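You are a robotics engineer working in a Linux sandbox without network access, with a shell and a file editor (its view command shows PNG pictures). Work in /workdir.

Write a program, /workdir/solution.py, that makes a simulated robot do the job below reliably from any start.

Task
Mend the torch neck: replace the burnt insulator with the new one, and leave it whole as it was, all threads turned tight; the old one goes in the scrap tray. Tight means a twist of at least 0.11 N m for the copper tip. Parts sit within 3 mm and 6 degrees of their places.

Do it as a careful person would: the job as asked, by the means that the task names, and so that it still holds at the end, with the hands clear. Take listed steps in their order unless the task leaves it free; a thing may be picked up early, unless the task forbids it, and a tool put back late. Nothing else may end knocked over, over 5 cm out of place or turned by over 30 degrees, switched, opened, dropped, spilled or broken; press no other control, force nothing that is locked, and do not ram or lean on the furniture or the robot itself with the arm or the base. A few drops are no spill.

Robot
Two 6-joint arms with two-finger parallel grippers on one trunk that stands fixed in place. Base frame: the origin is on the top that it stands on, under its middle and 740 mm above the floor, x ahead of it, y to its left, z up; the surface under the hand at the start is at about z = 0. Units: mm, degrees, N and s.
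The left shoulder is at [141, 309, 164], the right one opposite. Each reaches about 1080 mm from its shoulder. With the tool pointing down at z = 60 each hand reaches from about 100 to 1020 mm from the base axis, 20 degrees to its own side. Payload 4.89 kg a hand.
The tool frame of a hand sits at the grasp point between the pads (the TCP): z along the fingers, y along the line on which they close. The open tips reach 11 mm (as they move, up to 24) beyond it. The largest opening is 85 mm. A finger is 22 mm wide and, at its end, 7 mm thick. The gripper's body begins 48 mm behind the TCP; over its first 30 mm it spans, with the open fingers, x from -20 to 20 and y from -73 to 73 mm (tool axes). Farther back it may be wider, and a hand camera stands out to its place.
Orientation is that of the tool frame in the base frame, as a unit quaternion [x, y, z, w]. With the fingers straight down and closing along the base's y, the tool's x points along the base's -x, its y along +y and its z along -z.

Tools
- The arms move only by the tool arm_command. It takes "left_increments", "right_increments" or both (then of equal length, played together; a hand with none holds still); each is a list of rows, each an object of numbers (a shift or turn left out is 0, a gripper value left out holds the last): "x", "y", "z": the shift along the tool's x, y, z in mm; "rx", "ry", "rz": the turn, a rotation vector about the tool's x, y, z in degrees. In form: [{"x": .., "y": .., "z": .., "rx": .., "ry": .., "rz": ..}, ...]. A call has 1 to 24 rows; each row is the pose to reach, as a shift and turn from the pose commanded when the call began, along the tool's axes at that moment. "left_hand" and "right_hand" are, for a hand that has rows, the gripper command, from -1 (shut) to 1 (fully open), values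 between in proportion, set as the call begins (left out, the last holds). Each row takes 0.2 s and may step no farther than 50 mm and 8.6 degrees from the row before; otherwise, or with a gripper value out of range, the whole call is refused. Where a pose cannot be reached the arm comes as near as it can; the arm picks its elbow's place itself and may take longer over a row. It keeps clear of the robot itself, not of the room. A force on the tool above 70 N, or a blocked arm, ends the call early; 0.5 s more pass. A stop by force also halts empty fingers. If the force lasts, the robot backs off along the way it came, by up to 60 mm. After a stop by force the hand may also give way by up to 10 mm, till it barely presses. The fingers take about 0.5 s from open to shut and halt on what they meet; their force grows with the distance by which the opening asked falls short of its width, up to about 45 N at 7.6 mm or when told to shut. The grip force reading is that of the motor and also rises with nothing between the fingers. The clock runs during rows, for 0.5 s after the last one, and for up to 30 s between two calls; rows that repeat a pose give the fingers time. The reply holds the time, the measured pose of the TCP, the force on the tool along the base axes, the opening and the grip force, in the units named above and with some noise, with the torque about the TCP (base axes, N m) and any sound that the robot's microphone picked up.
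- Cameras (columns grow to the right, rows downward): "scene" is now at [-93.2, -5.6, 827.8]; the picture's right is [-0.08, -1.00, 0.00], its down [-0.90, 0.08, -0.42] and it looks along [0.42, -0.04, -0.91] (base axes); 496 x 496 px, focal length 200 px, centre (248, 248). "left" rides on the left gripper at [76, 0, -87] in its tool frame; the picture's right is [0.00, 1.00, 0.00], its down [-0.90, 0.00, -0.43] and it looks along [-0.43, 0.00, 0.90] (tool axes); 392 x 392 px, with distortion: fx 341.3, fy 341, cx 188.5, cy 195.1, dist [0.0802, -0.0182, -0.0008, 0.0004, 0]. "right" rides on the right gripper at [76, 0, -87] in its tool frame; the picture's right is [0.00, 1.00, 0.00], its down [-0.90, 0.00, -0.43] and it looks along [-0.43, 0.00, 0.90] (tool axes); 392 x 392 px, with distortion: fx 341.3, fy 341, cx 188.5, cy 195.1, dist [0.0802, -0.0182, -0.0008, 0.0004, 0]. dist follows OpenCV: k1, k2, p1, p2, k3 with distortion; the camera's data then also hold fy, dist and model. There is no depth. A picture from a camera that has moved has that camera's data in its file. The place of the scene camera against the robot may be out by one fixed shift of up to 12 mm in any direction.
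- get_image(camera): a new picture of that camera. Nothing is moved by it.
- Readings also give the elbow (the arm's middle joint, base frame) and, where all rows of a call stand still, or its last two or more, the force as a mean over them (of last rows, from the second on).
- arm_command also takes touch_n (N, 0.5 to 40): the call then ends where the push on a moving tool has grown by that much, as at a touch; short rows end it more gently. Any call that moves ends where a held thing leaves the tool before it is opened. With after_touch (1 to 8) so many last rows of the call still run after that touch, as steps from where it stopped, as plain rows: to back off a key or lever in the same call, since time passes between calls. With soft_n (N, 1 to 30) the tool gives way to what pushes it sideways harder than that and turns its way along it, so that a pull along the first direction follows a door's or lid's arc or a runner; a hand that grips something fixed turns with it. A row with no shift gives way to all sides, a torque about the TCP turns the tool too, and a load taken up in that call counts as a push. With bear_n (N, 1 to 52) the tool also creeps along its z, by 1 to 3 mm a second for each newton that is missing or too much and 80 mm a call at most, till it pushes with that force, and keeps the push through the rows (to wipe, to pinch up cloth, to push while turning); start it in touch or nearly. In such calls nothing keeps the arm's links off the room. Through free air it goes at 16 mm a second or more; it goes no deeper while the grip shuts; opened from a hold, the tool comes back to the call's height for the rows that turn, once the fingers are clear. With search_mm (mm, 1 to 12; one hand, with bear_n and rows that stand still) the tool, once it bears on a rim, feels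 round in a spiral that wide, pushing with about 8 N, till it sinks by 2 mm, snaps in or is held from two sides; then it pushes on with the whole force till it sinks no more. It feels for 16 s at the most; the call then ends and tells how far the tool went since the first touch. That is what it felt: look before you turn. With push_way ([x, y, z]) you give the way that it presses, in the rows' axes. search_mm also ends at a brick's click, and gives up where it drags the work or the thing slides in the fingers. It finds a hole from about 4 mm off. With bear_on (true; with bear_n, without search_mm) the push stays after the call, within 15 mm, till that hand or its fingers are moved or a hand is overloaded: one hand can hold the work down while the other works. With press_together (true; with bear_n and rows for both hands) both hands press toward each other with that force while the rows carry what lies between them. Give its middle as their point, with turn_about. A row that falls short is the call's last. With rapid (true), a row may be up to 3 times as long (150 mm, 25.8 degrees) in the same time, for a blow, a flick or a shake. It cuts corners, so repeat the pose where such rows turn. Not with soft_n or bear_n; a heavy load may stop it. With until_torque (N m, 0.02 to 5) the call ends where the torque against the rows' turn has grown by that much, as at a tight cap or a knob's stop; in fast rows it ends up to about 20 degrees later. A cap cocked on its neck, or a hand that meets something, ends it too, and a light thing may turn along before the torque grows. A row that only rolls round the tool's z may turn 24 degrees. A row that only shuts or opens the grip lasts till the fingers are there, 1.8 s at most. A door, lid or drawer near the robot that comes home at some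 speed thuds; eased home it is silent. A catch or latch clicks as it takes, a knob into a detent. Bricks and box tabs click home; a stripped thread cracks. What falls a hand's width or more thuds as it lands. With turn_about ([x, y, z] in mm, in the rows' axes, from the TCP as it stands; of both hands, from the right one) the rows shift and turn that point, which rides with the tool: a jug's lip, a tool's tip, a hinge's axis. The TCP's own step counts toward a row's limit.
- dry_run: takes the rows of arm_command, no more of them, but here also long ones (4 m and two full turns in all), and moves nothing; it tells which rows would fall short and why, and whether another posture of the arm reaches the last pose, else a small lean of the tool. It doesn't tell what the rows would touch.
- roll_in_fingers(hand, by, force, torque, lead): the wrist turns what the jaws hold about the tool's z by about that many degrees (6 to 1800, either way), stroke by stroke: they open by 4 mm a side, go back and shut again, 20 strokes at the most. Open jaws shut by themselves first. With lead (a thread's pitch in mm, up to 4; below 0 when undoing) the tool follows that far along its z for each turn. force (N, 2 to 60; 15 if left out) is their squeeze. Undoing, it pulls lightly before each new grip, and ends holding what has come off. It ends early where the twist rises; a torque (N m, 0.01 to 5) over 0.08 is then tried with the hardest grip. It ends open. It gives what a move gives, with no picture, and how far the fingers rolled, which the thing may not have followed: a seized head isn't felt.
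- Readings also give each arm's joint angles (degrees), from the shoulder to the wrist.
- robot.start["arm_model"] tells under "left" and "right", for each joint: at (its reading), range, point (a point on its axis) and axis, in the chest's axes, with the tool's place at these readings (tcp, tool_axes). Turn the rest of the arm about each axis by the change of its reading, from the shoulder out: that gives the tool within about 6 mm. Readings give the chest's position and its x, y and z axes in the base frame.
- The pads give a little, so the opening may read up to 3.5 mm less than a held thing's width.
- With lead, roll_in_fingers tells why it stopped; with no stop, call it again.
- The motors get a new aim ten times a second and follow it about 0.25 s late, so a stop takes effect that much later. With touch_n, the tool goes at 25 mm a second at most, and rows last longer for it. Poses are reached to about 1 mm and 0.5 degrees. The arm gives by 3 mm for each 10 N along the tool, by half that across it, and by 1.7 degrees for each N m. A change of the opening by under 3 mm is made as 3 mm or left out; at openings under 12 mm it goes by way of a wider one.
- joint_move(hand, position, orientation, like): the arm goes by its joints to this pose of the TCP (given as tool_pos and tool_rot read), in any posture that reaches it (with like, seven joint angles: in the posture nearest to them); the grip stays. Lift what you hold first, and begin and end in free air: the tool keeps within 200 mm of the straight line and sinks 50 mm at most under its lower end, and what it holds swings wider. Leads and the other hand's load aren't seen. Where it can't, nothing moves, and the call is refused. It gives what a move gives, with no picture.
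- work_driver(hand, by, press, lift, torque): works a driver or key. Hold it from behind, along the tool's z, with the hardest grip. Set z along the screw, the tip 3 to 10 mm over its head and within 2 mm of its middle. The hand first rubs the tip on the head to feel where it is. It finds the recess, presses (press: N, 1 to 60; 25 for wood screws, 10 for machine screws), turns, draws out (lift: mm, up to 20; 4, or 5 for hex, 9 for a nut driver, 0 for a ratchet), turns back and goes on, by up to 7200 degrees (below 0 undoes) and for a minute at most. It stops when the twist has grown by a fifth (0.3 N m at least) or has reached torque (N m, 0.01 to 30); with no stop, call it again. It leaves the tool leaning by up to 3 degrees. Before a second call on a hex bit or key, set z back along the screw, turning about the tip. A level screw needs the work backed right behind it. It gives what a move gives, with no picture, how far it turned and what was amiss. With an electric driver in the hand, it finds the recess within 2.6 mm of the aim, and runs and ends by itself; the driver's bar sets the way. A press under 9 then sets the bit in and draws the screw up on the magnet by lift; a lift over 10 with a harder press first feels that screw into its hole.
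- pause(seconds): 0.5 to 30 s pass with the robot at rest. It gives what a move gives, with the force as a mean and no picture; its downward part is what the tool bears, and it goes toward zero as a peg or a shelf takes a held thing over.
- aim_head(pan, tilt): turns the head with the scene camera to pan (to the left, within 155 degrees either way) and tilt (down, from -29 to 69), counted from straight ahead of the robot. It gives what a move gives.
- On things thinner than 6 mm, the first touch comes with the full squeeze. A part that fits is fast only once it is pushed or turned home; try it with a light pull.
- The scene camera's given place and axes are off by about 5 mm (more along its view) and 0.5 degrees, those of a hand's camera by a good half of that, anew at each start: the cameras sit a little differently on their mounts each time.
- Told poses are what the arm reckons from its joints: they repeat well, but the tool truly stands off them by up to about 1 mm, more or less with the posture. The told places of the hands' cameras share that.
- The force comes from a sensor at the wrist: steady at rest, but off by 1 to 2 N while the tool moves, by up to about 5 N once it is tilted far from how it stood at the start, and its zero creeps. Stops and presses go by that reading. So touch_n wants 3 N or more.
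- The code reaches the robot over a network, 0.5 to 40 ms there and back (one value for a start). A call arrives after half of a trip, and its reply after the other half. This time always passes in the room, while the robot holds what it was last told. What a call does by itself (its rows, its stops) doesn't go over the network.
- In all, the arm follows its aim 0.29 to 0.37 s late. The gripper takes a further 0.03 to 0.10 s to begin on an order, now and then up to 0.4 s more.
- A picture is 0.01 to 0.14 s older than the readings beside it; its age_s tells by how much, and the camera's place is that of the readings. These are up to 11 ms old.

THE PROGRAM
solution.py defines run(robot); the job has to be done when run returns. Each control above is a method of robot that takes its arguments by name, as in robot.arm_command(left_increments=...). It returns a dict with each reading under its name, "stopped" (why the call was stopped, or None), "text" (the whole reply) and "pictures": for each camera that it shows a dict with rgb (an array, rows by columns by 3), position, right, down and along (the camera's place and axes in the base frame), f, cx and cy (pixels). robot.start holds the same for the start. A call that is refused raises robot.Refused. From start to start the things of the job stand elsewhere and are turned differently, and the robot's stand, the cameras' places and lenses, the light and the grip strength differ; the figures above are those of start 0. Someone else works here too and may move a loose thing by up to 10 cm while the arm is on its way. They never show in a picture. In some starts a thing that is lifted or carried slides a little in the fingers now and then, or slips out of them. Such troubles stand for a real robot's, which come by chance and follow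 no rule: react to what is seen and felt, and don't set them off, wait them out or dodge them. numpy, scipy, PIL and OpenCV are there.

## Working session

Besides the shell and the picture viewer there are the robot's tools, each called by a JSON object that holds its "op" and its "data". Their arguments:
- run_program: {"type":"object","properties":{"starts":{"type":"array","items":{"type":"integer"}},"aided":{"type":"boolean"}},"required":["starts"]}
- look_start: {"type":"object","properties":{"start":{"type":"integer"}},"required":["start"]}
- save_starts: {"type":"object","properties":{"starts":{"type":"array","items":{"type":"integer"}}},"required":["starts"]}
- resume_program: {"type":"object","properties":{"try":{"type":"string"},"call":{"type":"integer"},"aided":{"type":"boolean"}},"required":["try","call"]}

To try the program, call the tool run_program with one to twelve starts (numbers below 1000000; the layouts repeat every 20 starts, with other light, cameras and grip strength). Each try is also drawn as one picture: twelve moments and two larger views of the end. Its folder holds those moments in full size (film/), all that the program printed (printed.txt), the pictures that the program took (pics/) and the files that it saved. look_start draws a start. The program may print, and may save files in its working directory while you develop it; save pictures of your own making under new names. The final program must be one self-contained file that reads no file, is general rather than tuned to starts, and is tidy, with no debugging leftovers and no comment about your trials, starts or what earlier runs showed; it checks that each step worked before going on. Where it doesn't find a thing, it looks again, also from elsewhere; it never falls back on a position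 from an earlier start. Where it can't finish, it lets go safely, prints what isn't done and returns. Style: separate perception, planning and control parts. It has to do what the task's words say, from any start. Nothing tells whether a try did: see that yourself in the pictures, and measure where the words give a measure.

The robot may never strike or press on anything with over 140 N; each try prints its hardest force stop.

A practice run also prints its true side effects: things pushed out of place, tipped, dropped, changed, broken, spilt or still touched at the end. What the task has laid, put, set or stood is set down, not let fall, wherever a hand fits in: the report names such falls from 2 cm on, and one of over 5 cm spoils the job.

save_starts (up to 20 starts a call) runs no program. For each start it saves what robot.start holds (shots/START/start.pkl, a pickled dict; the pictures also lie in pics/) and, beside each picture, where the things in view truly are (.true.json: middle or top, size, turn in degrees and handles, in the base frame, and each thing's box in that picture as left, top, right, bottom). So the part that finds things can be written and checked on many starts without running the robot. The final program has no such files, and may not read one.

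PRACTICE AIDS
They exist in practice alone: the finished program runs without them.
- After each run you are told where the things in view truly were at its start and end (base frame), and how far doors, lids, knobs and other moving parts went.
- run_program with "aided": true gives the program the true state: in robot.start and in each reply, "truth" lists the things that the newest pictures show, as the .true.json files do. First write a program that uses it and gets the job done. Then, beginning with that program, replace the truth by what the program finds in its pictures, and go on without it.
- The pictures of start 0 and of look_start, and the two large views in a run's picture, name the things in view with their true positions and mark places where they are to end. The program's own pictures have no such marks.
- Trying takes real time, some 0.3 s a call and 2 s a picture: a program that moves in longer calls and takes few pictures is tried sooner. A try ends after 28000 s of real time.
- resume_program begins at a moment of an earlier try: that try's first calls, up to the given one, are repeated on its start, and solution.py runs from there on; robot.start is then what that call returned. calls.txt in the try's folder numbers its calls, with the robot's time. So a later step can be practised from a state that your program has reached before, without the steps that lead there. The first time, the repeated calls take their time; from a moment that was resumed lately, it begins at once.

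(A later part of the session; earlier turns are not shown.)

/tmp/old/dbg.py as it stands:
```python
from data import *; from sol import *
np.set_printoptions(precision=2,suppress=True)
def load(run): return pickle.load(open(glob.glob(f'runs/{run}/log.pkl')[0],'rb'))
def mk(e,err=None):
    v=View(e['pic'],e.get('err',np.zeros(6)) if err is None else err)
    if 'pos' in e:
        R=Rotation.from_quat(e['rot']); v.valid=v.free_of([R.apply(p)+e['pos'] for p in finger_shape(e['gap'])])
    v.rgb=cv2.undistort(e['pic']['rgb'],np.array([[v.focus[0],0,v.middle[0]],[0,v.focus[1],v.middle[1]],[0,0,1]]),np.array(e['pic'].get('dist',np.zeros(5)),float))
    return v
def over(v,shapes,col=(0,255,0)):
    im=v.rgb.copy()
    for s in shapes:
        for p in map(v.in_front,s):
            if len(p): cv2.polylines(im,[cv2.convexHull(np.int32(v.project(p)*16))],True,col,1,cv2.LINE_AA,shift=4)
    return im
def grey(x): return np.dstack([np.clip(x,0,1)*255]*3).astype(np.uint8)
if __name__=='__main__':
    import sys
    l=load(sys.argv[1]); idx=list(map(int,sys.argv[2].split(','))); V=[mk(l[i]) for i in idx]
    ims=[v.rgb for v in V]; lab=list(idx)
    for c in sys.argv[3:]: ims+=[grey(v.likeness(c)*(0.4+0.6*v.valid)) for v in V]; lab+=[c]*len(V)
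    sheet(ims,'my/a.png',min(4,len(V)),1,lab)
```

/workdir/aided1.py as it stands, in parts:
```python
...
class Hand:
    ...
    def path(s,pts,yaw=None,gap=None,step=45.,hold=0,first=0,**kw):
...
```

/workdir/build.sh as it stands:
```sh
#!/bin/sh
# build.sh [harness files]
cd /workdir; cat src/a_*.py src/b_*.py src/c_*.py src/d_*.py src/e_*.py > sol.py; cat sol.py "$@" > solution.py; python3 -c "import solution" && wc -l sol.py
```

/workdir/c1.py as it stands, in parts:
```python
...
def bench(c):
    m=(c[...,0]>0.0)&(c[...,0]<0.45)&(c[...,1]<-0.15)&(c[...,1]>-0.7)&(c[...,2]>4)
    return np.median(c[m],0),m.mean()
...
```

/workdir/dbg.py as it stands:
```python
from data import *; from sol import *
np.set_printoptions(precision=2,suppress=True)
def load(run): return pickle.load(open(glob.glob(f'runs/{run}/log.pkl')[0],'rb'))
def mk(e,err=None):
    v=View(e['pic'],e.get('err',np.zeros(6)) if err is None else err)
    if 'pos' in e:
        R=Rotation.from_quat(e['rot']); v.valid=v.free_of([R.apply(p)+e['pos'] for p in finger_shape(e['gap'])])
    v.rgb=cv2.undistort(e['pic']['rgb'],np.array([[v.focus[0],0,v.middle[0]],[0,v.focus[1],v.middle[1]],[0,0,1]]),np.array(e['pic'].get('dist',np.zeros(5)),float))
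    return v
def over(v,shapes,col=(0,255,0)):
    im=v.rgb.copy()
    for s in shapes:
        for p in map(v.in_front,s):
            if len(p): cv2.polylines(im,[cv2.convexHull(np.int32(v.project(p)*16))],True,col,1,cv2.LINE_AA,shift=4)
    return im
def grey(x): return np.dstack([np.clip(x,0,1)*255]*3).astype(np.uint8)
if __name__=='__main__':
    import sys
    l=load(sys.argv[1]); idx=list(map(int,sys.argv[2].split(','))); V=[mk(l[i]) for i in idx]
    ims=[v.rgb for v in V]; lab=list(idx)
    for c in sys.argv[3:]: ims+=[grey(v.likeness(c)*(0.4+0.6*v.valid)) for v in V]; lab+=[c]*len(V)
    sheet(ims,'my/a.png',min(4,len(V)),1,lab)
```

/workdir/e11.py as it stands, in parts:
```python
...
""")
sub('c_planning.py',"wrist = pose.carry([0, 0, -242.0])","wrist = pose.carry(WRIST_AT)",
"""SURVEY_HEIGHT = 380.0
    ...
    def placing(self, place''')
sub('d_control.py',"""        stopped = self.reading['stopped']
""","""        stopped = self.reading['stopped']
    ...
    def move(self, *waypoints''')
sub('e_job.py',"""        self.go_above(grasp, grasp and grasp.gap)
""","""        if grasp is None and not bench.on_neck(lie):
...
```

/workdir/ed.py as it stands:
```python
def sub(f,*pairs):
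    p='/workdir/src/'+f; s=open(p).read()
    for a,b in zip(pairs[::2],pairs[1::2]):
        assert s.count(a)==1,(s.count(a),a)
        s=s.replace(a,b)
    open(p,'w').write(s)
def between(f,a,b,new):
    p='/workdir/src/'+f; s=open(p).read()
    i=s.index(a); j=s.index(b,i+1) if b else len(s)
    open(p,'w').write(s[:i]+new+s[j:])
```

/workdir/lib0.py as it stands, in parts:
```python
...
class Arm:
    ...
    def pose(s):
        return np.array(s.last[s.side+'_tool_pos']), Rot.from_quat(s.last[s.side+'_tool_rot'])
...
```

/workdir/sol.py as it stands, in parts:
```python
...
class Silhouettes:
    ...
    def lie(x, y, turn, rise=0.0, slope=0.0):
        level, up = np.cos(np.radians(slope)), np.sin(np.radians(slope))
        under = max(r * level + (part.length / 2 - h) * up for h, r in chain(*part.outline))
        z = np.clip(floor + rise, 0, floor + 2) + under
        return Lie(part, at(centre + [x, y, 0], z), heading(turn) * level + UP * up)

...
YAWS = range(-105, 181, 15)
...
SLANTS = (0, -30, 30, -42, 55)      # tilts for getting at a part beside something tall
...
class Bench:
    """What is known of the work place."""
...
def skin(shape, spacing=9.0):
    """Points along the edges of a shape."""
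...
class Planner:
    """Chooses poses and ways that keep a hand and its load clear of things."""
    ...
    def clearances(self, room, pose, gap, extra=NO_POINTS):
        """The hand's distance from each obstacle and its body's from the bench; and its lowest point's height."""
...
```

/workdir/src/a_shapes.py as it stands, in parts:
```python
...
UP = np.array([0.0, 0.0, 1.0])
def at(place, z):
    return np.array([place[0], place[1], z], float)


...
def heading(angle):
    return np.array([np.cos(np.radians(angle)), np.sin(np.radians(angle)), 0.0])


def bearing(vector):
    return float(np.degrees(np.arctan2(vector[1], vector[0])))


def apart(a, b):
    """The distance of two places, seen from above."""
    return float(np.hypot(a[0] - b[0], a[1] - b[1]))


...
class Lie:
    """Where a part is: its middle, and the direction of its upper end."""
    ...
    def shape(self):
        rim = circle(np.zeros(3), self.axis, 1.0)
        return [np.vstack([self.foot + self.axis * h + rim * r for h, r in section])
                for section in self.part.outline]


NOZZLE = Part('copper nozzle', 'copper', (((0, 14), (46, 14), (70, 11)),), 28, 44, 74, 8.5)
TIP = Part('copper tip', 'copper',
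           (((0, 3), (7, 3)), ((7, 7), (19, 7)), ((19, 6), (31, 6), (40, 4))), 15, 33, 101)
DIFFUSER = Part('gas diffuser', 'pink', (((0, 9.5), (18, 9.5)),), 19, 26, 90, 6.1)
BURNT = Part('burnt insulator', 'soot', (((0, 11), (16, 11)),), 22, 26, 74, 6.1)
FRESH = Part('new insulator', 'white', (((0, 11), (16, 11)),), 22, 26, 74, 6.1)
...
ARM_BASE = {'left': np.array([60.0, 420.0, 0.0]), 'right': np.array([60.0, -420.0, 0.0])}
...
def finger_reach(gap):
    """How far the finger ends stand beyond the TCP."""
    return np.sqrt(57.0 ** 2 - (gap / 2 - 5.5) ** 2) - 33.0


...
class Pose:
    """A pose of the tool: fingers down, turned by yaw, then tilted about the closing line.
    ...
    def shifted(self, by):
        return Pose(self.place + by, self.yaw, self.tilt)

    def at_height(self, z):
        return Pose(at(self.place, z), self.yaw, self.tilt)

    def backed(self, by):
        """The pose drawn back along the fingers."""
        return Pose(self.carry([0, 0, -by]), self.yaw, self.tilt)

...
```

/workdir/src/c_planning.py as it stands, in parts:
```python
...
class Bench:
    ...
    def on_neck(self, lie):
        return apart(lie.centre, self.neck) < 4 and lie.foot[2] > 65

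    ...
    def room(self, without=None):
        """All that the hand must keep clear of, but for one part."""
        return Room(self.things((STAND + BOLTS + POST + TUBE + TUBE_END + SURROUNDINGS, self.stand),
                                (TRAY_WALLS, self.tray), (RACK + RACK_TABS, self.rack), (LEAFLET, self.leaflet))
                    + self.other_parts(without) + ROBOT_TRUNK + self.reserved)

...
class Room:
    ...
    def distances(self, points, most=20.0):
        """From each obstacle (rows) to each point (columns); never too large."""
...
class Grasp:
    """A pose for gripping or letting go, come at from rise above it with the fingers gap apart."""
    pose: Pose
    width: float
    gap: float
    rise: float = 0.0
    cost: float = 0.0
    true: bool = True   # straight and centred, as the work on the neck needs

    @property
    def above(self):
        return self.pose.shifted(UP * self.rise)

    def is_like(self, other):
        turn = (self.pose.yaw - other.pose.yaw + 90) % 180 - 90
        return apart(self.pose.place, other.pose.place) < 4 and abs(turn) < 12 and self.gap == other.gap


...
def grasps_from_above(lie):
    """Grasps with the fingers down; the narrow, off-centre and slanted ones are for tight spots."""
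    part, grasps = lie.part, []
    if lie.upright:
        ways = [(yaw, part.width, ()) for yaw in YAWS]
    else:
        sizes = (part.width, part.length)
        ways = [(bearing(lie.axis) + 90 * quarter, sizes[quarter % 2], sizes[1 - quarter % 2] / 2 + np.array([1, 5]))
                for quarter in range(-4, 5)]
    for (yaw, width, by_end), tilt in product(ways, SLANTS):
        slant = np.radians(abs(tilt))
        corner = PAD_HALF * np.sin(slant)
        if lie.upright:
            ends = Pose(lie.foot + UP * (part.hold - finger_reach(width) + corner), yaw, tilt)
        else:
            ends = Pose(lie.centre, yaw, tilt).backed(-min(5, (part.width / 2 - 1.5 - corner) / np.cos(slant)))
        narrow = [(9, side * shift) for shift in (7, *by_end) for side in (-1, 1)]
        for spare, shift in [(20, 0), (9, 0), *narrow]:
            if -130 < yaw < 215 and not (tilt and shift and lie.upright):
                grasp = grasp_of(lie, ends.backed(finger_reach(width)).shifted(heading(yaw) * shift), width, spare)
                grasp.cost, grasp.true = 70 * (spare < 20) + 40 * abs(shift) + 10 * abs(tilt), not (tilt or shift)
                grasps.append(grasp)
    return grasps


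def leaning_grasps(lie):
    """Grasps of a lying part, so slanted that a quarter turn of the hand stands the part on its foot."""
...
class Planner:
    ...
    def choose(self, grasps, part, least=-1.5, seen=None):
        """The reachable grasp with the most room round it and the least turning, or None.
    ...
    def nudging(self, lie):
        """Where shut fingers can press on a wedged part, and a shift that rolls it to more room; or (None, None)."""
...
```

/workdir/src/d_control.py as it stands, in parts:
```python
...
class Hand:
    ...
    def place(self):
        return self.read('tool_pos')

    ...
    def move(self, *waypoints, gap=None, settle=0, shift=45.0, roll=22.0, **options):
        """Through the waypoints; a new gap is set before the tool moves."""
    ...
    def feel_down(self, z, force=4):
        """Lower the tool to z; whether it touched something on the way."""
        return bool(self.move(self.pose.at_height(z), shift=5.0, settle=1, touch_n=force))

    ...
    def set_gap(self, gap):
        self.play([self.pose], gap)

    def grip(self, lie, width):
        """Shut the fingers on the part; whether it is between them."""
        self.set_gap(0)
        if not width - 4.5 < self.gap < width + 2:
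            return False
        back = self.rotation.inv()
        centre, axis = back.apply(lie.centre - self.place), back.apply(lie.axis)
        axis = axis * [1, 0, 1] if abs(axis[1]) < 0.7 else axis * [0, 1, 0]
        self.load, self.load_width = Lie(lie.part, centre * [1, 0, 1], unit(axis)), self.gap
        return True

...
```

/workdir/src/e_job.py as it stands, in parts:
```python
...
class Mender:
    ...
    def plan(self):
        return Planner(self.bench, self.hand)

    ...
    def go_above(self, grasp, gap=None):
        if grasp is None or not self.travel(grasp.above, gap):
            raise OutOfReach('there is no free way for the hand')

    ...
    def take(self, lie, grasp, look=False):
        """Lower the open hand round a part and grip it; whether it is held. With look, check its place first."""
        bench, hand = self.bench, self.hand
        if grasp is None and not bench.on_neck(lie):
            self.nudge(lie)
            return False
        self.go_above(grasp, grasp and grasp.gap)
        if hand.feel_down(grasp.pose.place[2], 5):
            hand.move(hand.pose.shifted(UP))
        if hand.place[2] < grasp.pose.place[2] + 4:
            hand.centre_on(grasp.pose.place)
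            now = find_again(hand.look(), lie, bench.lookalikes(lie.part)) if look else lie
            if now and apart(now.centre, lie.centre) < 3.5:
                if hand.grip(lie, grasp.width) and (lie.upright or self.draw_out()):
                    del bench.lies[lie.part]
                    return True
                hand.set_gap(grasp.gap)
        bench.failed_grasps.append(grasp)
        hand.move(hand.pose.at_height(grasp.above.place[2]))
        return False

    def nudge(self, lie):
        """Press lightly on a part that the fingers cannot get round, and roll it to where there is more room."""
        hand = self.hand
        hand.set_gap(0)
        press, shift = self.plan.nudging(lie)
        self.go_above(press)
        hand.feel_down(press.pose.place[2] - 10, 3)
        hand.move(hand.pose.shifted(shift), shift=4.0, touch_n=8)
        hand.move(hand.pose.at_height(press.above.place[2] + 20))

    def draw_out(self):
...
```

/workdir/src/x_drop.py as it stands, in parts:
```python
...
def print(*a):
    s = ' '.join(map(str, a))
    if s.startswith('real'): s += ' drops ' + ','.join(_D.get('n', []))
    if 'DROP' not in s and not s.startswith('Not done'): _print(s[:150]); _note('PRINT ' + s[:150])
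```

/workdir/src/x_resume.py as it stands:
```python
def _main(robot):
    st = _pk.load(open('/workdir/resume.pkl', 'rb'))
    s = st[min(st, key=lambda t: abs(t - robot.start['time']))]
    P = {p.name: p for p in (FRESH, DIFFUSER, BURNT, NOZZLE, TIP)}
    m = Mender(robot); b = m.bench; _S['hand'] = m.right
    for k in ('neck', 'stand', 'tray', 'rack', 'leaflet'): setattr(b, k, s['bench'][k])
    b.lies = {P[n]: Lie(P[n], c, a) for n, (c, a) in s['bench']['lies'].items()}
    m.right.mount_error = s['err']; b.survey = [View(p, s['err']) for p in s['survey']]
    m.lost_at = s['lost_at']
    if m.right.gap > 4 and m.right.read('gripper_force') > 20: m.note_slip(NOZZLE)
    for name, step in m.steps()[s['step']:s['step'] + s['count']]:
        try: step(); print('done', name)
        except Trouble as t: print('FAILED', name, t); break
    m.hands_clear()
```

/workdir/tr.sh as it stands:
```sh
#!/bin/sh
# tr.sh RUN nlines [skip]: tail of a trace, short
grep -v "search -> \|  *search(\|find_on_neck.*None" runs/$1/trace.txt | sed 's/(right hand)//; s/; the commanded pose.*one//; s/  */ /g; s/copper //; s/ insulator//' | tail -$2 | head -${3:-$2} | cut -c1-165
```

```bash
cd /workdir && ./tr.sh 063_start54 400 60; echo ------; ./tr.sh 065_start53 1000 70
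```

```text
 54.5 bring(nozzle)
 54.5 sight(nozzle)
 58.5 look #0 <[288.7 86.1 250. ] y0 t0>
 58.5 find_part(nozzle) -> <nozzle [367.9 115.8 14. ] lying -11 slope 0> err [ 5.9 0.8 -4. ] tilt 103 yaw 44.0
 62.4 look #1 <[367.9 115.8 99. ] y0 t0>
 66.7 look #2 <[367.9 115.8 99. ] y105 t0>
 66.7 find_part(nozzle,([367.9 115.8 14. ],130)) -> <nozzle [363. 115.6 14. ] lying -14 slope 0> err [ 1. 0.6 -4. ] tilt 103 yaw 44.0
 66.7 sight -> <nozzle [363. 115.6 14. ] lying -14 slope 0> 
 66.7 stand_up(<nozzle [363. 115.6 14. ] lying -14 slope 0>)
 66.7 take(<nozzle [363. 115.6 14. ] lying -14 slope 0>,G<[358.4 97.2 24.8] y-104 t0> w70 g79)
 79.4 feel_down(24.77,5) -> False at [358.4 96.6 24.6] F [ 0.3 -0.6 1. ] Tz 0.00 gap 79.2 gf 0
 82.3 grip(<nozzle [363. 115.6 14. ] lying -14 slope 0>,70) -> False at [343.2 95.2 31. ] F [-46.9 -17.2 25.1] Tz -0.64 gap 33.2 gf 46
 84.3 take -> False 
 84.3 sight(nozzle)
 88.8 look #3 <[363. 115.6 164. ] y-90 t0>
 92.4 look #4 <[363. 115.6 99. ] y30 t0>
 92.4 find_part(nozzle,([363. 115.6 14. ],130)) -> <nozzle [366.4 114. 18.2] lying -6 slope -12> err [0.4 0. 1.2] tilt 102 yaw 48.0
 92.4 sight -> <nozzle [366.4 114. 18.2] lying -6 slope -12> 
 92.4 stand_up(<nozzle [366.4 114. 18.2] lying -6 slope -12>)
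 92.4 take(<nozzle [366.4 114. 18.2] lying -6 slope -12>,G<[364.3 95.2 29. ] y84 t0> w70 g79)
stopped in row 9 : the force on the tool changed by as much as was asked; the commanded pose now lies on the row's line, as far along as the tool got
 100.5 !! stopped in row 9 : the force on the tool changed by as much as was asked; the commanded pose now lies on the row's line, as far along as the tool got <[364
 100.5 feel_down(28.97,5) -> True at [363.7 95.5 46.4] F [-2.5 -1. 0.4] Tz 0.01 gap 79.2 gf 0
 102.2 take -> False 
 102.2 sight(nozzle)
 106.3 look #5 <[366.4 114. 168.2] y90 t0>
 110.2 look #6 <[366.4 114. 103.2] y-45 t0>
 110.2 find_part(nozzle,([366.4 114. 18.2],130)) -> <nozzle [366.3 114. 17.7] lying -7 slope -11> err [0.3 0. 0.7] tilt 102 yaw 48.0
 110.2 sight -> <nozzle [366.3 114. 17.7] lying -7 slope -11> 
 110.2 stand_up(<nozzle [366.3 114. 17.7] lying -7 slope -11>)
 110.2 take(<nozzle [366.3 114. 17.7] lying -7 slope -11>,G<[364. 95.1 28.5] y-97 t0> w70 g79)
 117.6 feel_down(28.52,5) -> True at [363.8 95.2 47.7] F [-0.5 -0.9 0.5] Tz 0.00 gap 79.2 gf 0
 119.3 take -> False 
 119.3 sight(nozzle)
 123.5 look #7 <[366.3 114. 167.7] y-90 t0>
 127.2 look #8 <[366.3 114. 102.7] y30 t0>
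 127.2 find_part(nozzle,([366.3 114. 17.7],130)) -> <nozzle [366.6 114. 17. ] lying -7 slope -10> err [0.6 0. 0. ] tilt 102 yaw 48.0
 127.2 sight -> <nozzle [366.6 114. 17. ] lying -7 slope -10> 
 127.2 stand_up(<nozzle [366.6 114. 17. ] lying -7 slope -10>)
 127.2 take(<nozzle [366.6 114. 17. ] lying -7 slope -10>,G<[364.3 95.2 27.8] y83 t0> w70 g79)
 135.0 feel_down(27.80,5) -> True at [364.3 95.5 48.6] F [-0.8 -0.6 0.1] Tz 0.00 gap 79.2 gf 0
 136.7 take -> False 
 136.7 sight(nozzle)
 140.9 look #9 <[366.6 114. 167. ] y90 t0>
 144.7 look #10 <[366.6 114. 102. ] y-45 t0>
 144.7 find_part(nozzle,([366.6 114. 17. ],130)) -> <nozzle [366.3 113.9 17.5] lying -7 slope -11> err [ 0.3 -0.1 0.5] tilt 102 yaw 48.0
 144.7 sight -> <nozzle [366.3 113.9 17.5] lying -7 slope -11> 
 144.7 stand_up(<nozzle [366.3 113.9 17.5] lying -7 slope -11>)
 144.7 take(<nozzle [366.3 113.9 17.5] lying -7 slope -11>,G<[364.8 101.6 26.8] y-97 t30> w70 g79)
 152.2 feel_down(26.79,5) -> True at [364.2 101.4 44.8] F [-2.8 1.3 0.1] Tz -0.21 gap 79.2 gf 0
 153.8 take -> False 
 153.8 sight(nozzle)
 158.5 look #11 <[366.3 113.9 167.5] y-90 t0>
 162.2 look #12 <[366.3 113.9 102.5] y30 t0>
 162.2 find_part(nozzle,([366.3 113.9 17.5],130)) -> <nozzle [366.1 114.1 17.4] lying -7 slope -11> err [0.1 0.1 0.4] tilt 102 yaw 48.0
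 162.2 sight -> <nozzle [366.1 114.1 17.4] lying -7 slope -11> 
 162.2 stand_up(<nozzle [366.1 114.1 17.4] lying -7 slope -11>)
 162.2 take(<nozzle [366.1 114.1 17.4] lying -7 slope -11>,G<[364.4 99.2 28.2] y-97 t0> w70 g79)
 171.4 feel_down(28.17,5) -> True at [363.7 99.8 47.5] F [-2. -0.6 0.4] Tz 0.00 gap 79.2 gf 0
 173.0 take -> False 
------
 472.9 bring(nozzle)
 472.9 sight(nozzle)
 479.0 look #0 <[264.7 129.9 250. ] y0 t0>
 479.0 find_part(nozzle) -> None 
 482.9 look #1 <[264.7 129.9 250. ] y180 t0>
 482.9 find_part(nozzle) -> None 
 490.6 look #2 <[185.7 144.8 380. ] y0 t0>
 490.6 find_part(nozzle) -> None 
 498.1 look #3 <[345.7 144.8 380. ] y180 t0>
 498.1 find_part(nozzle) -> None 
 505.6 look #4 <[-24.3 144.8 380. ] y0 t0>
 505.6 find_part(nozzle) -> None 
 509.7 look #5 <[395.7 144.8 380. ] y0 t0>
 509.7 find_part(nozzle) -> None 
 513.5 look #6 <[ 185.7 -125.2 380. ] y0 t0>
 513.5 find_part(nozzle) -> None 
 518.1 look #7 <[265.7 64.8 380. ] y90 t0>
 518.1 find_part(nozzle) -> None 
 522.6 look #8 <[ -24.3 -125.2 380. ] y0 t0>
 522.6 find_part(nozzle) -> None 
 526.8 look #9 <[ 395.7 -125.2 380. ] y0 t0>
 526.8 find_part(nozzle) -> None 
 534.3 look #10 <[135.7 144.8 380. ] y180 t0>
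 534.3 find_part(nozzle) -> None 
 538.5 look #11 <[555.7 144.8 380. ] y180 t0>
 538.5 find_part(nozzle) -> None 
 542.3 look #12 <[ 345.7 -125.2 380. ] y180 t0>
 542.3 find_part(nozzle) -> <nozzle [ 186.1 -426.4 14. ] lying -6 slope 0> err [ 3.1 -1.4 0. ] tilt 90 yaw -97.0
 550.3 look #13 <[ 205.5 -353.9 143.9] y75 t30>
 564.9 look #14 <[ 205.5 -353.9 143.9] y-105 t-30>
 564.9 find_part(nozzle,([ 186.1 -426.4 14. ],130)) -> <nozzle [ 184.1 -425.7 14. ] lying -6 slope 0> err [ 1.1 -0.7 0. ] tilt 90 yaw -97.0
 564.9 sight -> <nozzle [ 184.1 -425.7 14. ] lying -6 slope 0> 
 564.9 stand_up(<nozzle [ 184.1 -425.7 14. ] lying -6 slope 0>)
 564.9 take(<nozzle [ 184.1 -425.7 14. ] lying -6 slope 0>,None)
 564.9 nudge(<nozzle [ 184.1 -425.7 14. ] lying -6 slope 0>)
 568.7 nudging(<nozzle [ 184.1 -425.7 14. ] lying -6 slope 0>) -> (G<[ 213.3 -427.5 50.6] y0 t30> w0 g0,[20. 0. 0.]) 
stopped in row 6 : the force on the tool changed by as much as was asked; the commanded pose now lies on the row's line, as far along as the tool got
 584.3 !! stopped in row 6 : the force on the tool changed by as much as was asked; the commanded pose now lies on the row's line, as far along as the tool got <[ 21
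 584.3 feel_down(40.55,3) -> True at [ 214. -427.9 50.6] F [ 0.1 1.2 -0.5] Tz 0.11 gap 0.0 gf 36
 586.9 take -> False 
 586.9 sight(nozzle)
 591.1 look #15 <[ 226.6 -425.7 87.6] y0 t30>
 604.3 look #16 <[ 203.5 -353.3 143.9] y-105 t-30>
 604.3 find_part(nozzle,([ 184.1 -425.7 14. ],130)) -> <nozzle [ 181.6 -426.2 14. ] lying -6 slope 0> err [ 0.6 -0.2 0. ] tilt 90 yaw -96.0
 604.3 sight -> <nozzle [ 181.6 -426.2 14. ] lying -6 slope 0> 
 604.3 stand_up(<nozzle [ 181.6 -426.2 14. ] lying -6 slope 0>)
 604.3 take(<nozzle [ 181.6 -426.2 14. ] lying -6 slope 0>,G<[ 226.5 -430.6 29.9] y-6 t30> w28 g37)
 622.6 feel_down(29.90,5) -> False at [ 227.5 -431.3 30.2] F [-0.9 1.1 0.1] Tz 0.11 gap 36.7 gf 0
 625.8 grip(<nozzle [ 181.6 -426.2 14. ] lying -6 slope 0>,28) -> False at [ 226.5 -431.3 30.3] F [-0.4 0.2 -0.2] Tz 0.10 gap 23.2 gf 44
 627.8 take -> False 
 627.8 sight(nozzle)
 631.7 look #17 <[ 224.1 -426.2 87.6] y0 t30>
 645.0 look #18 <[ 201. -353.7 143.9] y-105 t-30>
 645.0 find_part(nozzle,([ 181.6 -426.2 14. ],130)) -> <nozzle [ 181.1 -426.5 14. ] lying -7 slope 0> err [0.1 0.5 0. ] tilt 90 yaw -97.0
 645.0 sight -> <nozzle [ 181.1 -426.5 14. ] lying -7 slope 0> 
 645.0 stand_up(<nozzle [ 181.1 -426.5 14. ] lying -7 slope 0>)
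 645.0 take(<nozzle [ 181.1 -426.5 14. ] lying -7 slope 0>,G<[ 226. -431.9 29.9] y-7 t30> w28 g37)
 663.1 feel_down(29.90,5) -> False at [ 226.7 -432.6 30.1] F [0.2 0.8 0.3] Tz 0.10 gap 37.2 gf 0
 665.2 grip(<nozzle [ 181.1 -426.5 14. ] lying -7 slope 0>,28) -> False at [ 226.1 -431.8 30.2] F [0.3 0.5 0.5] Tz 0.03 gap 23.2 gf 45
 667.2 take -> False 
 667.2 sight(nozzle)
 671.1 look #19 <[ 223.6 -426.5 87.6] y0 t30>
 684.3 look #20 <[ 200.6 -354. 143.9] y-105 t-30>
 684.3 find_part(nozzle,([ 181.1 -426.5 14. ],130)) -> <nozzle [ 181.4 -426.4 14. ] lying -7 slope 0> err [ 0.4 -0.4 0. ] tilt 90 yaw -97.0
 684.3 sight -> <nozzle [ 181.4 -426.4 14. ] lying -7 slope 0> 
 684.3 stand_up(<nozzle [ 181.4 -426.4 14. ] lying -7 slope 0>)
 684.3 take(<nozzle [ 181.4 -426.4 14. ] lying -7 slope 0>,G<[ 230.2 -432.1 29.9] y-7 t30> w28 g37)
 702.4 feel_down(29.90,5) -> False at [ 231.3 -432.4 30. ] F [0. 0.6 0.3] Tz 0.09 gap 36.7 gf 0
 705.7 grip(<nozzle [ 181.4 -426.4 14. ] lying -7 slope 0>,28) -> False at [ 230.3 -432.6 30.4] F [0. 0.3 1.1] Tz 0.08 gap 21.6 gf 44
 707.6 take -> False 
```

```bash
cd /workdir && cat show.py | head -30; python3 -c "
import pickle,cv2,numpy as np
ims=[]
for run,idx in (('063_start54',(0,3,4)),('064_start59',(0,1,2))):
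    l=pickle.load(open(f'runs/{run}/log.pkl','rb'))
    print(len(l))
    ims.append(np.hstack([cv2.cvtColor(np.asarray(l[i]['pic']['rgb'],np.uint8),cv2.COLOR_RGB2BGR) for i in idx]))
cv2.imwrite('my/a.png',np.vstack(ims))
"; ./tr.sh 064_start59 1000 24
```

```text
from dbg import *
import sys
ims=[];lab=[]
for a in sys.argv[1:]:
    run,idx,name,*col=a.split(':'); l=load(run)
    for i in map(int,idx.split(',')):
        v=mk(l[i]); t=[t for n,t in l[i]['truth'].items() if name in n]
        for im in [v.rgb.copy()]+[grey(v.likeness(c)*(0.4+0.6*v.valid)) for c in col]:
            if t: cv2.circle(im,tuple(map(int,v.project(np.array(t[0]['centre'])))),int(40/v.mm_per_pixel(np.array(t[0]['centre']))),(0,255,0),1)
            ims.append(im); lab.append('%s #%d'%(run[-2:],i))
sheet(ims,'my/a.png',min(4,len(ims)),1,lab)
81
19
 173.5 bring(tip)
 173.5 sight(tip)
 179.1 look #0 <[342. 119.1 250. ] y0 t0>
 179.1 find_part(tip) -> None 
 183.3 look #1 <[342. 119.1 250. ] y180 t0>
 183.3 find_part(tip) -> None 
 191.1 look #2 <[185. 94.6 380. ] y0 t0>
 191.1 find_part(tip) -> None 
 194.2 look #3 <[395. 94.6 380. ] y0 t0>
 194.2 find_part(tip) -> None 
 201.9 look #4 <[345. 94.6 380. ] y180 t0>
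 201.9 find_part(tip) -> None 
 205.2 look #5 <[555. 94.6 380. ] y180 t0>
 205.2 find_part(tip) -> <tip [451.1 62.8 20. ] up> err [ 9.1 -2.2 12. ] tilt 90 yaw -105.0
 214.3 look #6 <[454.6 68.9 86. ] y60 t0>
 214.3 find_part(tip,([451.1 62.8 20. ],130)) -> None 
 221.2 look #7 <[451.1 62.8 170. ] y-45 t0>
 225.3 look #8 <[451.1 62.8 170. ] y150 t0>
 225.3 find_part(tip,([451.1 62.8 20. ],130)) -> <tip [441.3 65. 7. ] lying 165 slope 0> err [-0.7 0. -1. ] tilt 90 yaw -105.0 cpu 1.9
 236.9 look #9 <[441.3 65. 157. ] y-105 t0>
 240.6 look #10 <[430.3 106.1 80.6] y-75 t-30>
 240.6 find_part(tip,([441.3 65. 7. ],130)) -> <tip [442.1 64.5 7. ] lying 164 slope 0> err [ 0.1 -0.5 -1. ] tilt 90 yaw -105.0
 240.6 sight -> <tip [442.1 64.5 7. ] lying 164 slope 0> 
 240.6 stand_up(<tip [442.1 64.5 7. ] lying 164 slope 0>)
```

View /workdir/my/a.png

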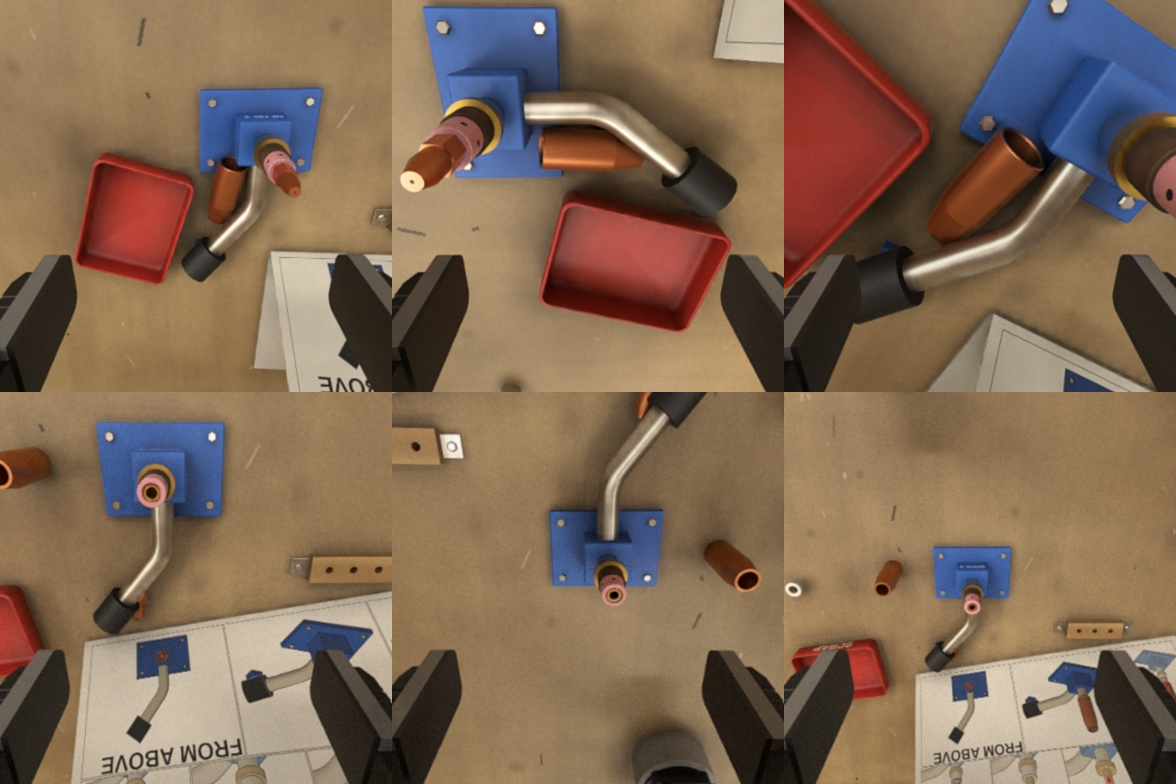

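```bash
cd /workdir && cat > /tmp/p.py <<'E'
import sys; sys.path.insert(0,'/workdir')
from ed import *
sub('e_job.py','''        if grasp is None and not bench.on_neck(lie):
            self.nudge(lie)
            return False
''','''        misses = sum(apart(missed.pose.place, lie.centre) < 60 for missed in bench.failed_grasps)
        if (grasp is None or misses % 3 == 2) and not lie.upright and self.nudge(lie):
            return False
''','''        """Press lightly on a part that the fingers cannot get round, and roll it to where there is more room."""
        hand = self.hand
        hand.set_gap(0)
        press, shift = self.plan.nudging(lie)
        self.go_above(press)
        hand.feel_down(press.pose.place[2] - 10, 3)
        hand.move(hand.pose.shifted(shift), shift=4.0, touch_n=8)
        hand.move(hand.pose.at_height(press.above.place[2] + 20))
''','''        """Press lightly on a wedged part and roll it to where there is more room; whether there was a way to."""
        hand = self.hand
        hand.set_gap(0)
        press, shift = self.plan.nudging(lie)
        if press:
            self.go_above(press)
            hand.feel_down(press.pose.place[2] - 10, 3)
            hand.move(hand.pose.shifted(-1.5 * UP), hand.pose.shifted(shift - 1.5 * UP), shift=3.0, touch_n=15)
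            hand.move(hand.pose.at_height(press.above.place[2] + 20))
            self.bench.failed_grasps.append(press)
        return press is not None
''','''                if hand.grip(lie, grasp.width) and''','''                if hand.grip(lie, grasp.width, grasp.taper) and''')
sub('d_control.py','''    def grip(self, lie, width):
        """Shut the fingers on the part; whether it is between them."""
        self.set_gap(0)
        if not width - 4.5 < self.gap < width + 2:''','''    def grip(self, lie, width, taper):
        """Shut the fingers on the part, which may be taper thinner than width there; whether it is between them."""
        self.set_gap(0)
        if not width - taper - 4.5 < self.gap < width + 2:''')
sub('c_planning.py','''    true: bool = True   # straight and centred, as the work on the neck needs
''','''    true: bool = True   # straight and centred, as the work on the neck needs
    taper: float = 0.0  # how much thinner than width the part may be where it is gripped
''','''                grasps.append(grasp)
    return grasps


def leaning''','''                grasp.taper = 6.0 * (shift in (*by_end, *np.negative(by_end)) or abs(tilt) > 0 and not lie.upright)
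                grasps.append(grasp)
    return grasps


def leaning''')
E
echo; cat dbg.py | head -40; cat t17.py | head -40
```

```text
from data import *; from sol import *
np.set_printoptions(precision=2,suppress=True)
def load(run): return pickle.load(open(glob.glob(f'runs/{run}/log.pkl')[0],'rb'))
def mk(e,err=None):
    v=View(e['pic'],e.get('err',np.zeros(6)) if err is None else err)
    if 'pos' in e:
        R=Rotation.from_quat(e['rot']); v.valid=v.free_of([R.apply(p)+e['pos'] for p in finger_shape(e['gap'])])
    v.rgb=cv2.undistort(e['pic']['rgb'],np.array([[v.focus[0],0,v.middle[0]],[0,v.focus[1],v.middle[1]],[0,0,1]]),np.array(e['pic'].get('dist',np.zeros(5)),float))
    return v
def over(v,shapes,col=(0,255,0)):
    im=v.rgb.copy()
    for s in shapes:
        for p in map(v.in_front,s):
            if len(p): cv2.polylines(im,[cv2.convexHull(np.int32(v.project(p)*16))],True,col,1,cv2.LINE_AA,shift=4)
    return im
def grey(x): return np.dstack([np.clip(x,0,1)*255]*3).astype(np.uint8)
if __name__=='__main__':
    import sys
    l=load(sys.argv[1]); idx=list(map(int,sys.argv[2].split(','))); V=[mk(l[i]) for i in idx]
    ims=[v.rgb for v in V]; lab=list(idx)
    for c in sys.argv[3:]: ims+=[grey(v.likeness(c)*(0.4+0.6*v.valid)) for v in V]; lab+=[c]*len(V)
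    sheet(ims,'my/a.png',min(4,len(V)),1,lab)
exec(open('t14.py').read().split('T=Lie')[0])
import sol_v3
def added(e):
    v=mk(e); o=sol_v3.View(e['pic']); m=(v.likeness('copper')>0.5)&(o.likeness('copper')<0.5)
    return m.sum(),np.percentile(v.tint[m],[5,50,95],axis=0).T.ravel(),np.percentile(v.light[m],[5,50,95])
for n in (245,256,283,292): print(n,*added(dict(pic=pic(run,n))))
for r,i in (('056_start14',33),('058_start43',23),('058_start44',158)): print(r,*added(load(r)[i]))
```

```bash
cd /workdir && cat > /tmp/p.py <<'E'
import sys; sys.path.insert(0,'/workdir')
from ed import *
sub('e_job.py','''        if grasp is None and not bench.on_neck(lie):
            self.nudge(lie)
            return False
''','''        misses = sum(apart(missed.pose.place, lie.centre) < 60 for missed in bench.failed_grasps)
        if (grasp is None or misses % 3 == 2) and not lie.upright and self.nudge(lie):
            return False
''','''        """Press lightly on a part that the fingers cannot get round, and roll it to where there is more room."""
        hand = self.hand
        hand.set_gap(0)
        press, shift = self.plan.nudging(lie)
        self.go_above(press)
        hand.feel_down(press.pose.place[2] - 10, 3)
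        hand.move(hand.pose.shifted(shift), shift=4.0, touch_n=8)
        hand.move(hand.pose.at_height(press.above.place[2] + 20))
''','''        """Press lightly on a wedged part and roll it to where there is more room; whether there was a way to."""
        hand = self.hand
        hand.set_gap(0)
        press, shift = self.plan.nudging(lie)
        if press:
            self.go_above(press)
            hand.feel_down(press.pose.place[2] - 10, 3)
            pressed = hand.pose.shifted(-1.5 * UP)
            hand.move(pressed, pressed.shifted(shift), shift=3.0, touch_n=15)
            hand.move(hand.pose.at_height(press.above.place[2] + 20))
            self.bench.failed_grasps.append(press)
        return press is not None
''','''                if hand.grip(lie, grasp.width) and''','''                taper = 0 if lie.upright or grasp.true else 3.5
                if hand.grip(lie, grasp.width, taper) and''')
sub('d_control.py','''    def grip(self, lie, width):
        """Shut the fingers on the part; whether it is between them."""
        self.set_gap(0)
        if not width - 4.5 < self.gap < width + 2:''','''    def grip(self, lie, width, taper):
        """Shut the fingers on the part, which may there be thinner by taper; whether it is between them."""
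        self.set_gap(0)
        if not width - taper - 4.5 < self.gap < width + 2:''')
E
python3 /tmp/p.py && ./build.sh src/z_trace.py src/x_resume.py && cat > t18.py <<'E'
from dbg import *
import pickle,time
st=pickle.load(open('resume.pkl','rb'))
P = {p.name: p for p in (FRESH, DIFFUSER, BURNT, NOZZLE, TIP)}
class H:
    base=ARM_BASE['right']; pose=Pose(np.array([400.,80,200])); gap=0; load=None
    def can_reach(s,w): return True
def setup(t):
    s=st[min(st,key=lambda k:abs(k-t))]; b=Bench()
    for k in ('neck', 'stand', 'tray', 'rack', 'leaflet'): setattr(b, k, s['bench'][k])
    b.lies = {P[n]: Lie(P[n], c, a) for n, (c, a) in s['bench']['lies'].items()}
    return b,Planner(b,H())
if __name__=='__main__':
  for t,lie in ((173.5,Lie(TIP,np.array([442.1,64.5,7.5]),heading(164))),(54.5,Lie(NOZZLE,np.array([366.3,114,17.5]),heading(-7)*.98-UP*.19))):
    b,p=setup(t); print(b.stand,b.leaflet)
    t0=time.time(); print(p.nudging(lie),time.time()-t0)
    room=b.room(lie.part); top=skin(lie.shape(),5.0)[:,2].max()+2
    R=[]
    for sh in (0,-.25,.25,-.4,.4):
      for yaw,tilt in product(YAWS,SLANTS):
        po=Pose(at(lie.centre+lie.axis*lie.part.length*sh,top),yaw,tilt).backed(finger_reach(0))
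        g=p.clearances(room,po,0)[0]; R.append((round(g.min(),1),int(g.argmin()),sh,yaw,tilt))
    print(sorted(R)[::-1][:12])
E
python3 t18.py
```

```text
1769 sol.py
[305.01  94.56   1.  ] [548.28 225.25 281.27]
(None, None) 3.0322928428649902
[(np.float64(-3.6), 10, 0.4, 45, 0), (np.float64(-3.7), 11, -0.4, 120, 55), (np.float64(-3.9), 10, 0.4, 15, 0), (np.float64(-4.0), 11, 0.25, -75, -42), (np.float64(-4.0), 11, -0.4, -60, -42), (np.float64(-4.0), 10, 0.25, 120, 55), (np.float64(-4.1), 11, -0.4, 120, 30), (np.float64(-4.1), 11, -0.4, -60, -30), (np.float64(-4.1), 10, 0.4, -90, -42), (np.float64(-4.3), 10, 0.4, 60, 30), (np.float64(-4.3), 10, 0.4, -60, -42), (np.float64(-4.3), 10, 0.4, -75, -42)]
[304.55 144.52   0.  ] [548.7  380.94 267.75]
(Grasp(pose=Pose(place=array([366.3 , 114.  ,  63.63]), yaw=15, tilt=0), width=0, gap=0, rise=20, cost=0, true=True), array([20.,  0.,  0.])) 1.2735388278961182
[(np.float64(17.7), 17, 0, 75, -30), (np.float64(17.7), 17, 0, -105, 30), (np.float64(17.7), 10, 0, 135, -30), (np.float64(17.7), 10, 0, -45, 30), (np.float64(16.9), 1, -0.25, 165, -42), (np.float64(16.3), 17, 0, 120, -30), (np.float64(16.3), 17, 0, -60, 30), (np.float64(16.2), 17, 0, 90, -30), (np.float64(16.2), 17, 0, -90, 30), (np.float64(15.7), 18, 0.25, 60, -42), (np.float64(15.7), 17, 0, 135, -42), (np.float64(15.7), 17, 0, 120, -42)]
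```

```bash
cd /workdir && cat > /tmp/p.py <<'E'
import sys; sys.path.insert(0,'/workdir')
from ed import *
between('c_planning.py','    def nudging','    def placing','''    def nudging(self, lie):
        """Where shut fingers can press on a wedged part, or None; and the shift that rolls it to more room."""
        room, points = self.bench.room(lie.part), skin(lie.shape(), 5.0) + UP * 2
        across = heading(bearing(lie.axis) + 90) * 24
        shift = max(across, -across, key=lambda way: room.distances(points + way / 2, 15).min(axis=1).sum())
        spots = [at(lie.centre + lie.axis * lie.part.length * share, points[:, 2].max()) for share in (0, -0.25, 0.25)]
        presses = [Grasp(Pose(spot, yaw, tilt).backed(finger_reach(0)), 0, 0, 20, 100 * rank + 5 * abs(tilt))
                   for (rank, spot), yaw, tilt in product(enumerate(spots), YAWS, SLANTS[:3])]
        free = [press for press in presses if self.clearances(room, press.pose.shifted(shift), 0)[0].min() > 0]
        return self.choose(free, lie.part), shift

''')
E
python3 /tmp/p.py && ./build.sh src/z_trace.py src/x_resume.py && python3 t18.py | grep -v float64
```

```text
1764 sol.py
[305.01  94.56   1.  ] [548.28 225.25 281.27]
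(None, array([ 6.62, 23.07, -0.  ])) 0.8362598419189453
[304.55 144.52   0.  ] [548.7  380.94 267.75]
(Grasp(pose=Pose(place=array([366.3 , 114.  ,  63.63]), yaw=15, tilt=0), width=0, gap=0, rise=20, cost=0, true=True), array([ 2.92, 23.82,  0.  ])) 1.1656100749969482
```

{"op": "resume_program", "data": {"try": "062_start54", "call": 39, "aided": true}}

```text
start 54: the program ran to its end; ended at 799 s after 551 calls; force stops 0; side effects: none; picture: runs/066_start54/film.png
truly, at the start (base frame, mm): new insulator middle [282.0, -158.0, 8.0], turned -112.0 degrees; copper nozzle middle [305.0, 145.0, 109.0], turned -90.0 degrees; neck scrap top [398.0, 20.0, 4.0], turned -17.0 degrees; leaflet middle [545.0, 378.0, 133.0], turned -92.0 degrees; scrap tray middle [398.0, 20.0, 14.0], turned -17.0 degrees; ball valve lever middle [526.0, -298.0, 48.0], turned to 0.0 degrees (shut 90.0, open 0.0)
truly, at the end (base frame, mm): new insulator middle [282.0, -158.0, 8.0], turned -112.0 degrees; gas diffuser middle [305.0, 145.0, 99.0], turned -90.0 degrees; copper tip middle [305.0, 145.0, 121.0], turned -90.0 degrees; copper nozzle middle [372.0, 112.0, 17.0], turned 46.0 degrees; burnt insulator middle [305.0, 145.0, 82.0], turned -90.0 degrees; neck scrap top [392.0, 9.0, 4.0], turned -11.0 degrees; scrap tray middle [392.0, 9.0, 14.0], turned -11.0 degrees; ball valve lever middle [526.0, -298.0, 48.0], turned to 0.0 degrees (shut 90.0, open 0.0); ball valve middle [520.0, -285.0, 22.0], turned -65.0 degrees
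truly, parts that move: ball valve lever turns from 90 (shut) to 0 (open) degrees: 0 at the start, 0 to 0 on the way, 0 at the end
Trying again, since there is no free way for the hand.
The left hand gives up, since the copper nozzle could not be picked up.
Trying again, since the copper nozzle could not be picked up.
The left hand gives up, since the copper nozzle could not be picked up.
FAILED taking off the nozzle the copper nozzle could not be picked up
real 775 sim 799
```

```bash
cd /workdir && grep -v "look #\|find_part\|sight\|stand_up\|!!" runs/066_start54/trace.txt | cut -c1-170 | sed 's/  */ /g' | head -70
```

```text
 54.5 bring(copper nozzle)
 66.4 take(<nozzle [362.5 115.7 14. ] lying -15 slope 0>,None)
 66.4 nudge(<nozzle [362.5 115.7 14. ] lying -15 slope 0>)
 69.2 nudging(<nozzle [362.5 115.7 14. ] lying -15 slope 0>) -> (None,[ 6.1 23.2 0. ]) 
 69.2 nudge -> False 
 69.2 hands_clear()
 74.2 retrieve_with_left(copper nozzle)
 93.0 take(<nozzle [365.5 117.2 14. ] lying -15 slope 0>,G<[359.3 93.7 23.3] y-105 t30> w70 g79)
stopped in row 9 (left hand): the force on the tool changed by as much as was asked; the commanded pose now lies on the row's line, as far along as the tool got
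 100.7 feel_down(23.33,5) -> True at [357.9 93.3 32.8] F [ 0.2 -1.6 0.7] Tz 0.13 gap 79.2 gf 0
 102.3 take -> False 
 110.9 take(<nozzle [364.6 115.1 14. ] lying -12 slope 0>,G<[360.5 96.5 24.8] y-102 t0> w70 g79)
 121.2 feel_down(24.77,5) -> False at [358.8 95.6 25.3] F [-0.3 0. 0.6] Tz 0.00 gap 79.2 gf 0
 124.0 grip(<nozzle [364.6 115.1 14. ] lying -12 slope 0>,70,3.50) -> False at [345. 93. 30.2] F [-48.4 -14.8 23.9] Tz -0.34 gap 31.9 gf 40
 126.5 take -> False 
 134.4 take(<nozzle [370.2 112.5 14. ] lying -8 slope 0>,G<[367.7 93.7 24.8] y-98 t0> w70 g79)
 134.4 nudge(<nozzle [370.2 112.5 14. ] lying -8 slope 0>)
 138.0 nudging(<nozzle [370.2 112.5 14. ] lying -8 slope 0>) -> (None,[ 3.2 23.8 0. ]) 
 138.0 nudge -> False 
 146.2 feel_down(24.77,5) -> True at [366. 92.6 48. ] F [0.2 0.3 0.4] Tz -0.02 gap 79.2 gf 0
 147.8 take -> False 
 155.8 take(<nozzle [370.7 112.2 14. ] lying -8 slope 0>,G<[369.1 99.9 23.3] y-98 t30> w70 g79)
 164.8 feel_down(23.33,5) -> True at [367.8 98.6 48.2] F [ 0.6 -1.8 0.7] Tz 0.14 gap 79.2 gf 0
 166.5 take -> False 
 175.0 take(<nozzle [370.4 112.4 14. ] lying -8 slope 0>,G<[367.8 93.6 24.8] y-98 t0> w70 g79)
 184.3 feel_down(24.77,5) -> True at [365.3 91.9 44.8] F [-1.4 -1.5 -0.2] Tz -0.06 gap 79.2 gf 0
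 186.0 take -> False 
 193.9 take(<nozzle [370.7 111.9 14. ] lying -7 slope 0>,G<[368.6 93. 24.8] y-97 t0> w70 g79)
 193.9 nudge(<nozzle [370.7 111.9 14. ] lying -7 slope 0>)
 197.4 nudging(<nozzle [370.7 111.9 14. ] lying -7 slope 0>) -> (None,[ 2.7 23.8 0. ]) 
 197.4 nudge -> False 
 205.5 feel_down(24.77,5) -> True at [366.3 91.5 46.9] F [-1.6 -0.9 0.3] Tz -0.04 gap 79.2 gf 0
 207.2 take -> False 
 215.1 take(<nozzle [370.7 113.4 14. ] lying -10 slope 0>,G<[368.5 101.2 23.3] y-100 t30> w70 g79)
 224.6 feel_down(23.33,5) -> True at [366.8 99.5 48.8] F [ 0.8 -2.9 -0.6] Tz 0.22 gap 79.2 gf 0
 226.2 take -> False 
 234.9 take(<nozzle [370.5 112.4 14. ] lying -7 slope 0>,G<[369. 100.1 23.3] y-97 t30> w70 g79)
 244.2 feel_down(23.33,5) -> True at [366.9 98.3 46.9] F [-0.7 -2. 0.4] Tz 0.13 gap 79.2 gf 0
 245.8 take -> False 
 245.8 hands_clear()
 269.9 take(<nozzle [367.8 113. 14. ] lying -10 slope 0>,G<[364.5 94.3 24.8] y-100 t0> w70 g79)
 269.9 nudge(<nozzle [367.8 113. 14. ] lying -10 slope 0>)
 273.0 nudging(<nozzle [367.8 113. 14. ] lying -10 slope 0>) -> (None,[ 4.2 23.6 0. ]) 
 273.0 nudge -> False 
 285.1 feel_down(24.77,5) -> False at [362.2 93.5 24.5] F [-0.1 -1.1 0.4] Tz -0.03 gap 78.8 gf 0
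 288.8 grip(<nozzle [367.8 113. 14. ] lying -10 slope 0>,70,3.50) -> False at [354.1 93.3 28.2] F [-37.6 -15.2 18.9] Tz -0.95 gap 50.8 gf 41
 290.6 take -> False 
 298.5 take(<nozzle [368.5 113. 14. ] lying -7 slope 0>,G<[366. 94.1 24.8] y-97 t0> w70 g79)
 307.0 feel_down(24.77,5) -> True at [364. 94.2 47.2] F [-1.3 -1.2 0.6] Tz -0.04 gap 79.2 gf 0
 308.7 take -> False 
 316.4 take(<nozzle [368.2 113. 16.9] lying -8 slope -10>,G<[366. 98.2 27.7] y-98 t0> w70 g79)
 325.4 feel_down(27.68,5) -> True at [363.4 97.7 47.9] F [-1.6 -0.7 1.2] Tz -0.03 gap 79.2 gf 0
 327.1 take -> False 
 334.9 take(<nozzle [368.2 113. 17.3] lying -8 slope -11>,G<[366. 98.2 28.1] y-98 t0> w70 g79)
 334.9 nudge(<nozzle [368.2 113. 17.3] lying -8 slope -11>)
 337.8 nudging(<nozzle [368.2 113. 17.3] lying -8 slope -11>) -> (G<[368.2 113. 63.3] y15 t0> w0 g0,[ 3.5 23.7 0. ]) cpu 1.2
 343.1 feel_down(53.33,3) -> True at [366.3 113. 57.5] F [ 0.7 -1.1 1.9] Tz -0.02 gap 0.0 gf 37
 346.3 nudge -> True 
 346.3 take -> False 
 355.3 take(<nozzle [367.9 114.2 14. ] lying -14 slope 0>,G<[364.9 102.2 23.3] y-104 t30> w70 g79)
 367.3 feel_down(23.33,5) -> True at [363.1 102.2 53.4] F [-0.6 0.2 1.5] Tz -0.15 gap 79.2 gf 0
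 368.9 take -> False 
 377.2 take(<nozzle [368.7 113.3 14. ] lying -11 slope 0>,G<[366.3 101.2 23.3] y-101 t30> w70 g79)
 385.6 feel_down(23.33,5) -> True at [364.2 101. 51.5] F [-0.1 0. 1.5] Tz -0.09 gap 79.2 gf 0
 387.3 take -> False 
 396.0 take(<nozzle [368.5 113.3 14. ] lying -10 slope 0>,G<[365. 94.6 24.8] y-100 t0> w70 g79)
 396.0 nudge(<nozzle [368.5 113.3 14. ] lying -10 slope 0>)
 399.1 nudging(<nozzle [368.5 113.3 14. ] lying -10 slope 0>) -> (None,[ 4.3 23.6 0. ]) 
 399.1 nudge -> False 
 407.8 feel_down(24.77,5) -> True at [362.2 94.6 39.7] F [-1.9 -1.8 -0.8] Tz -0.10 gap 79.2 gf 0
```

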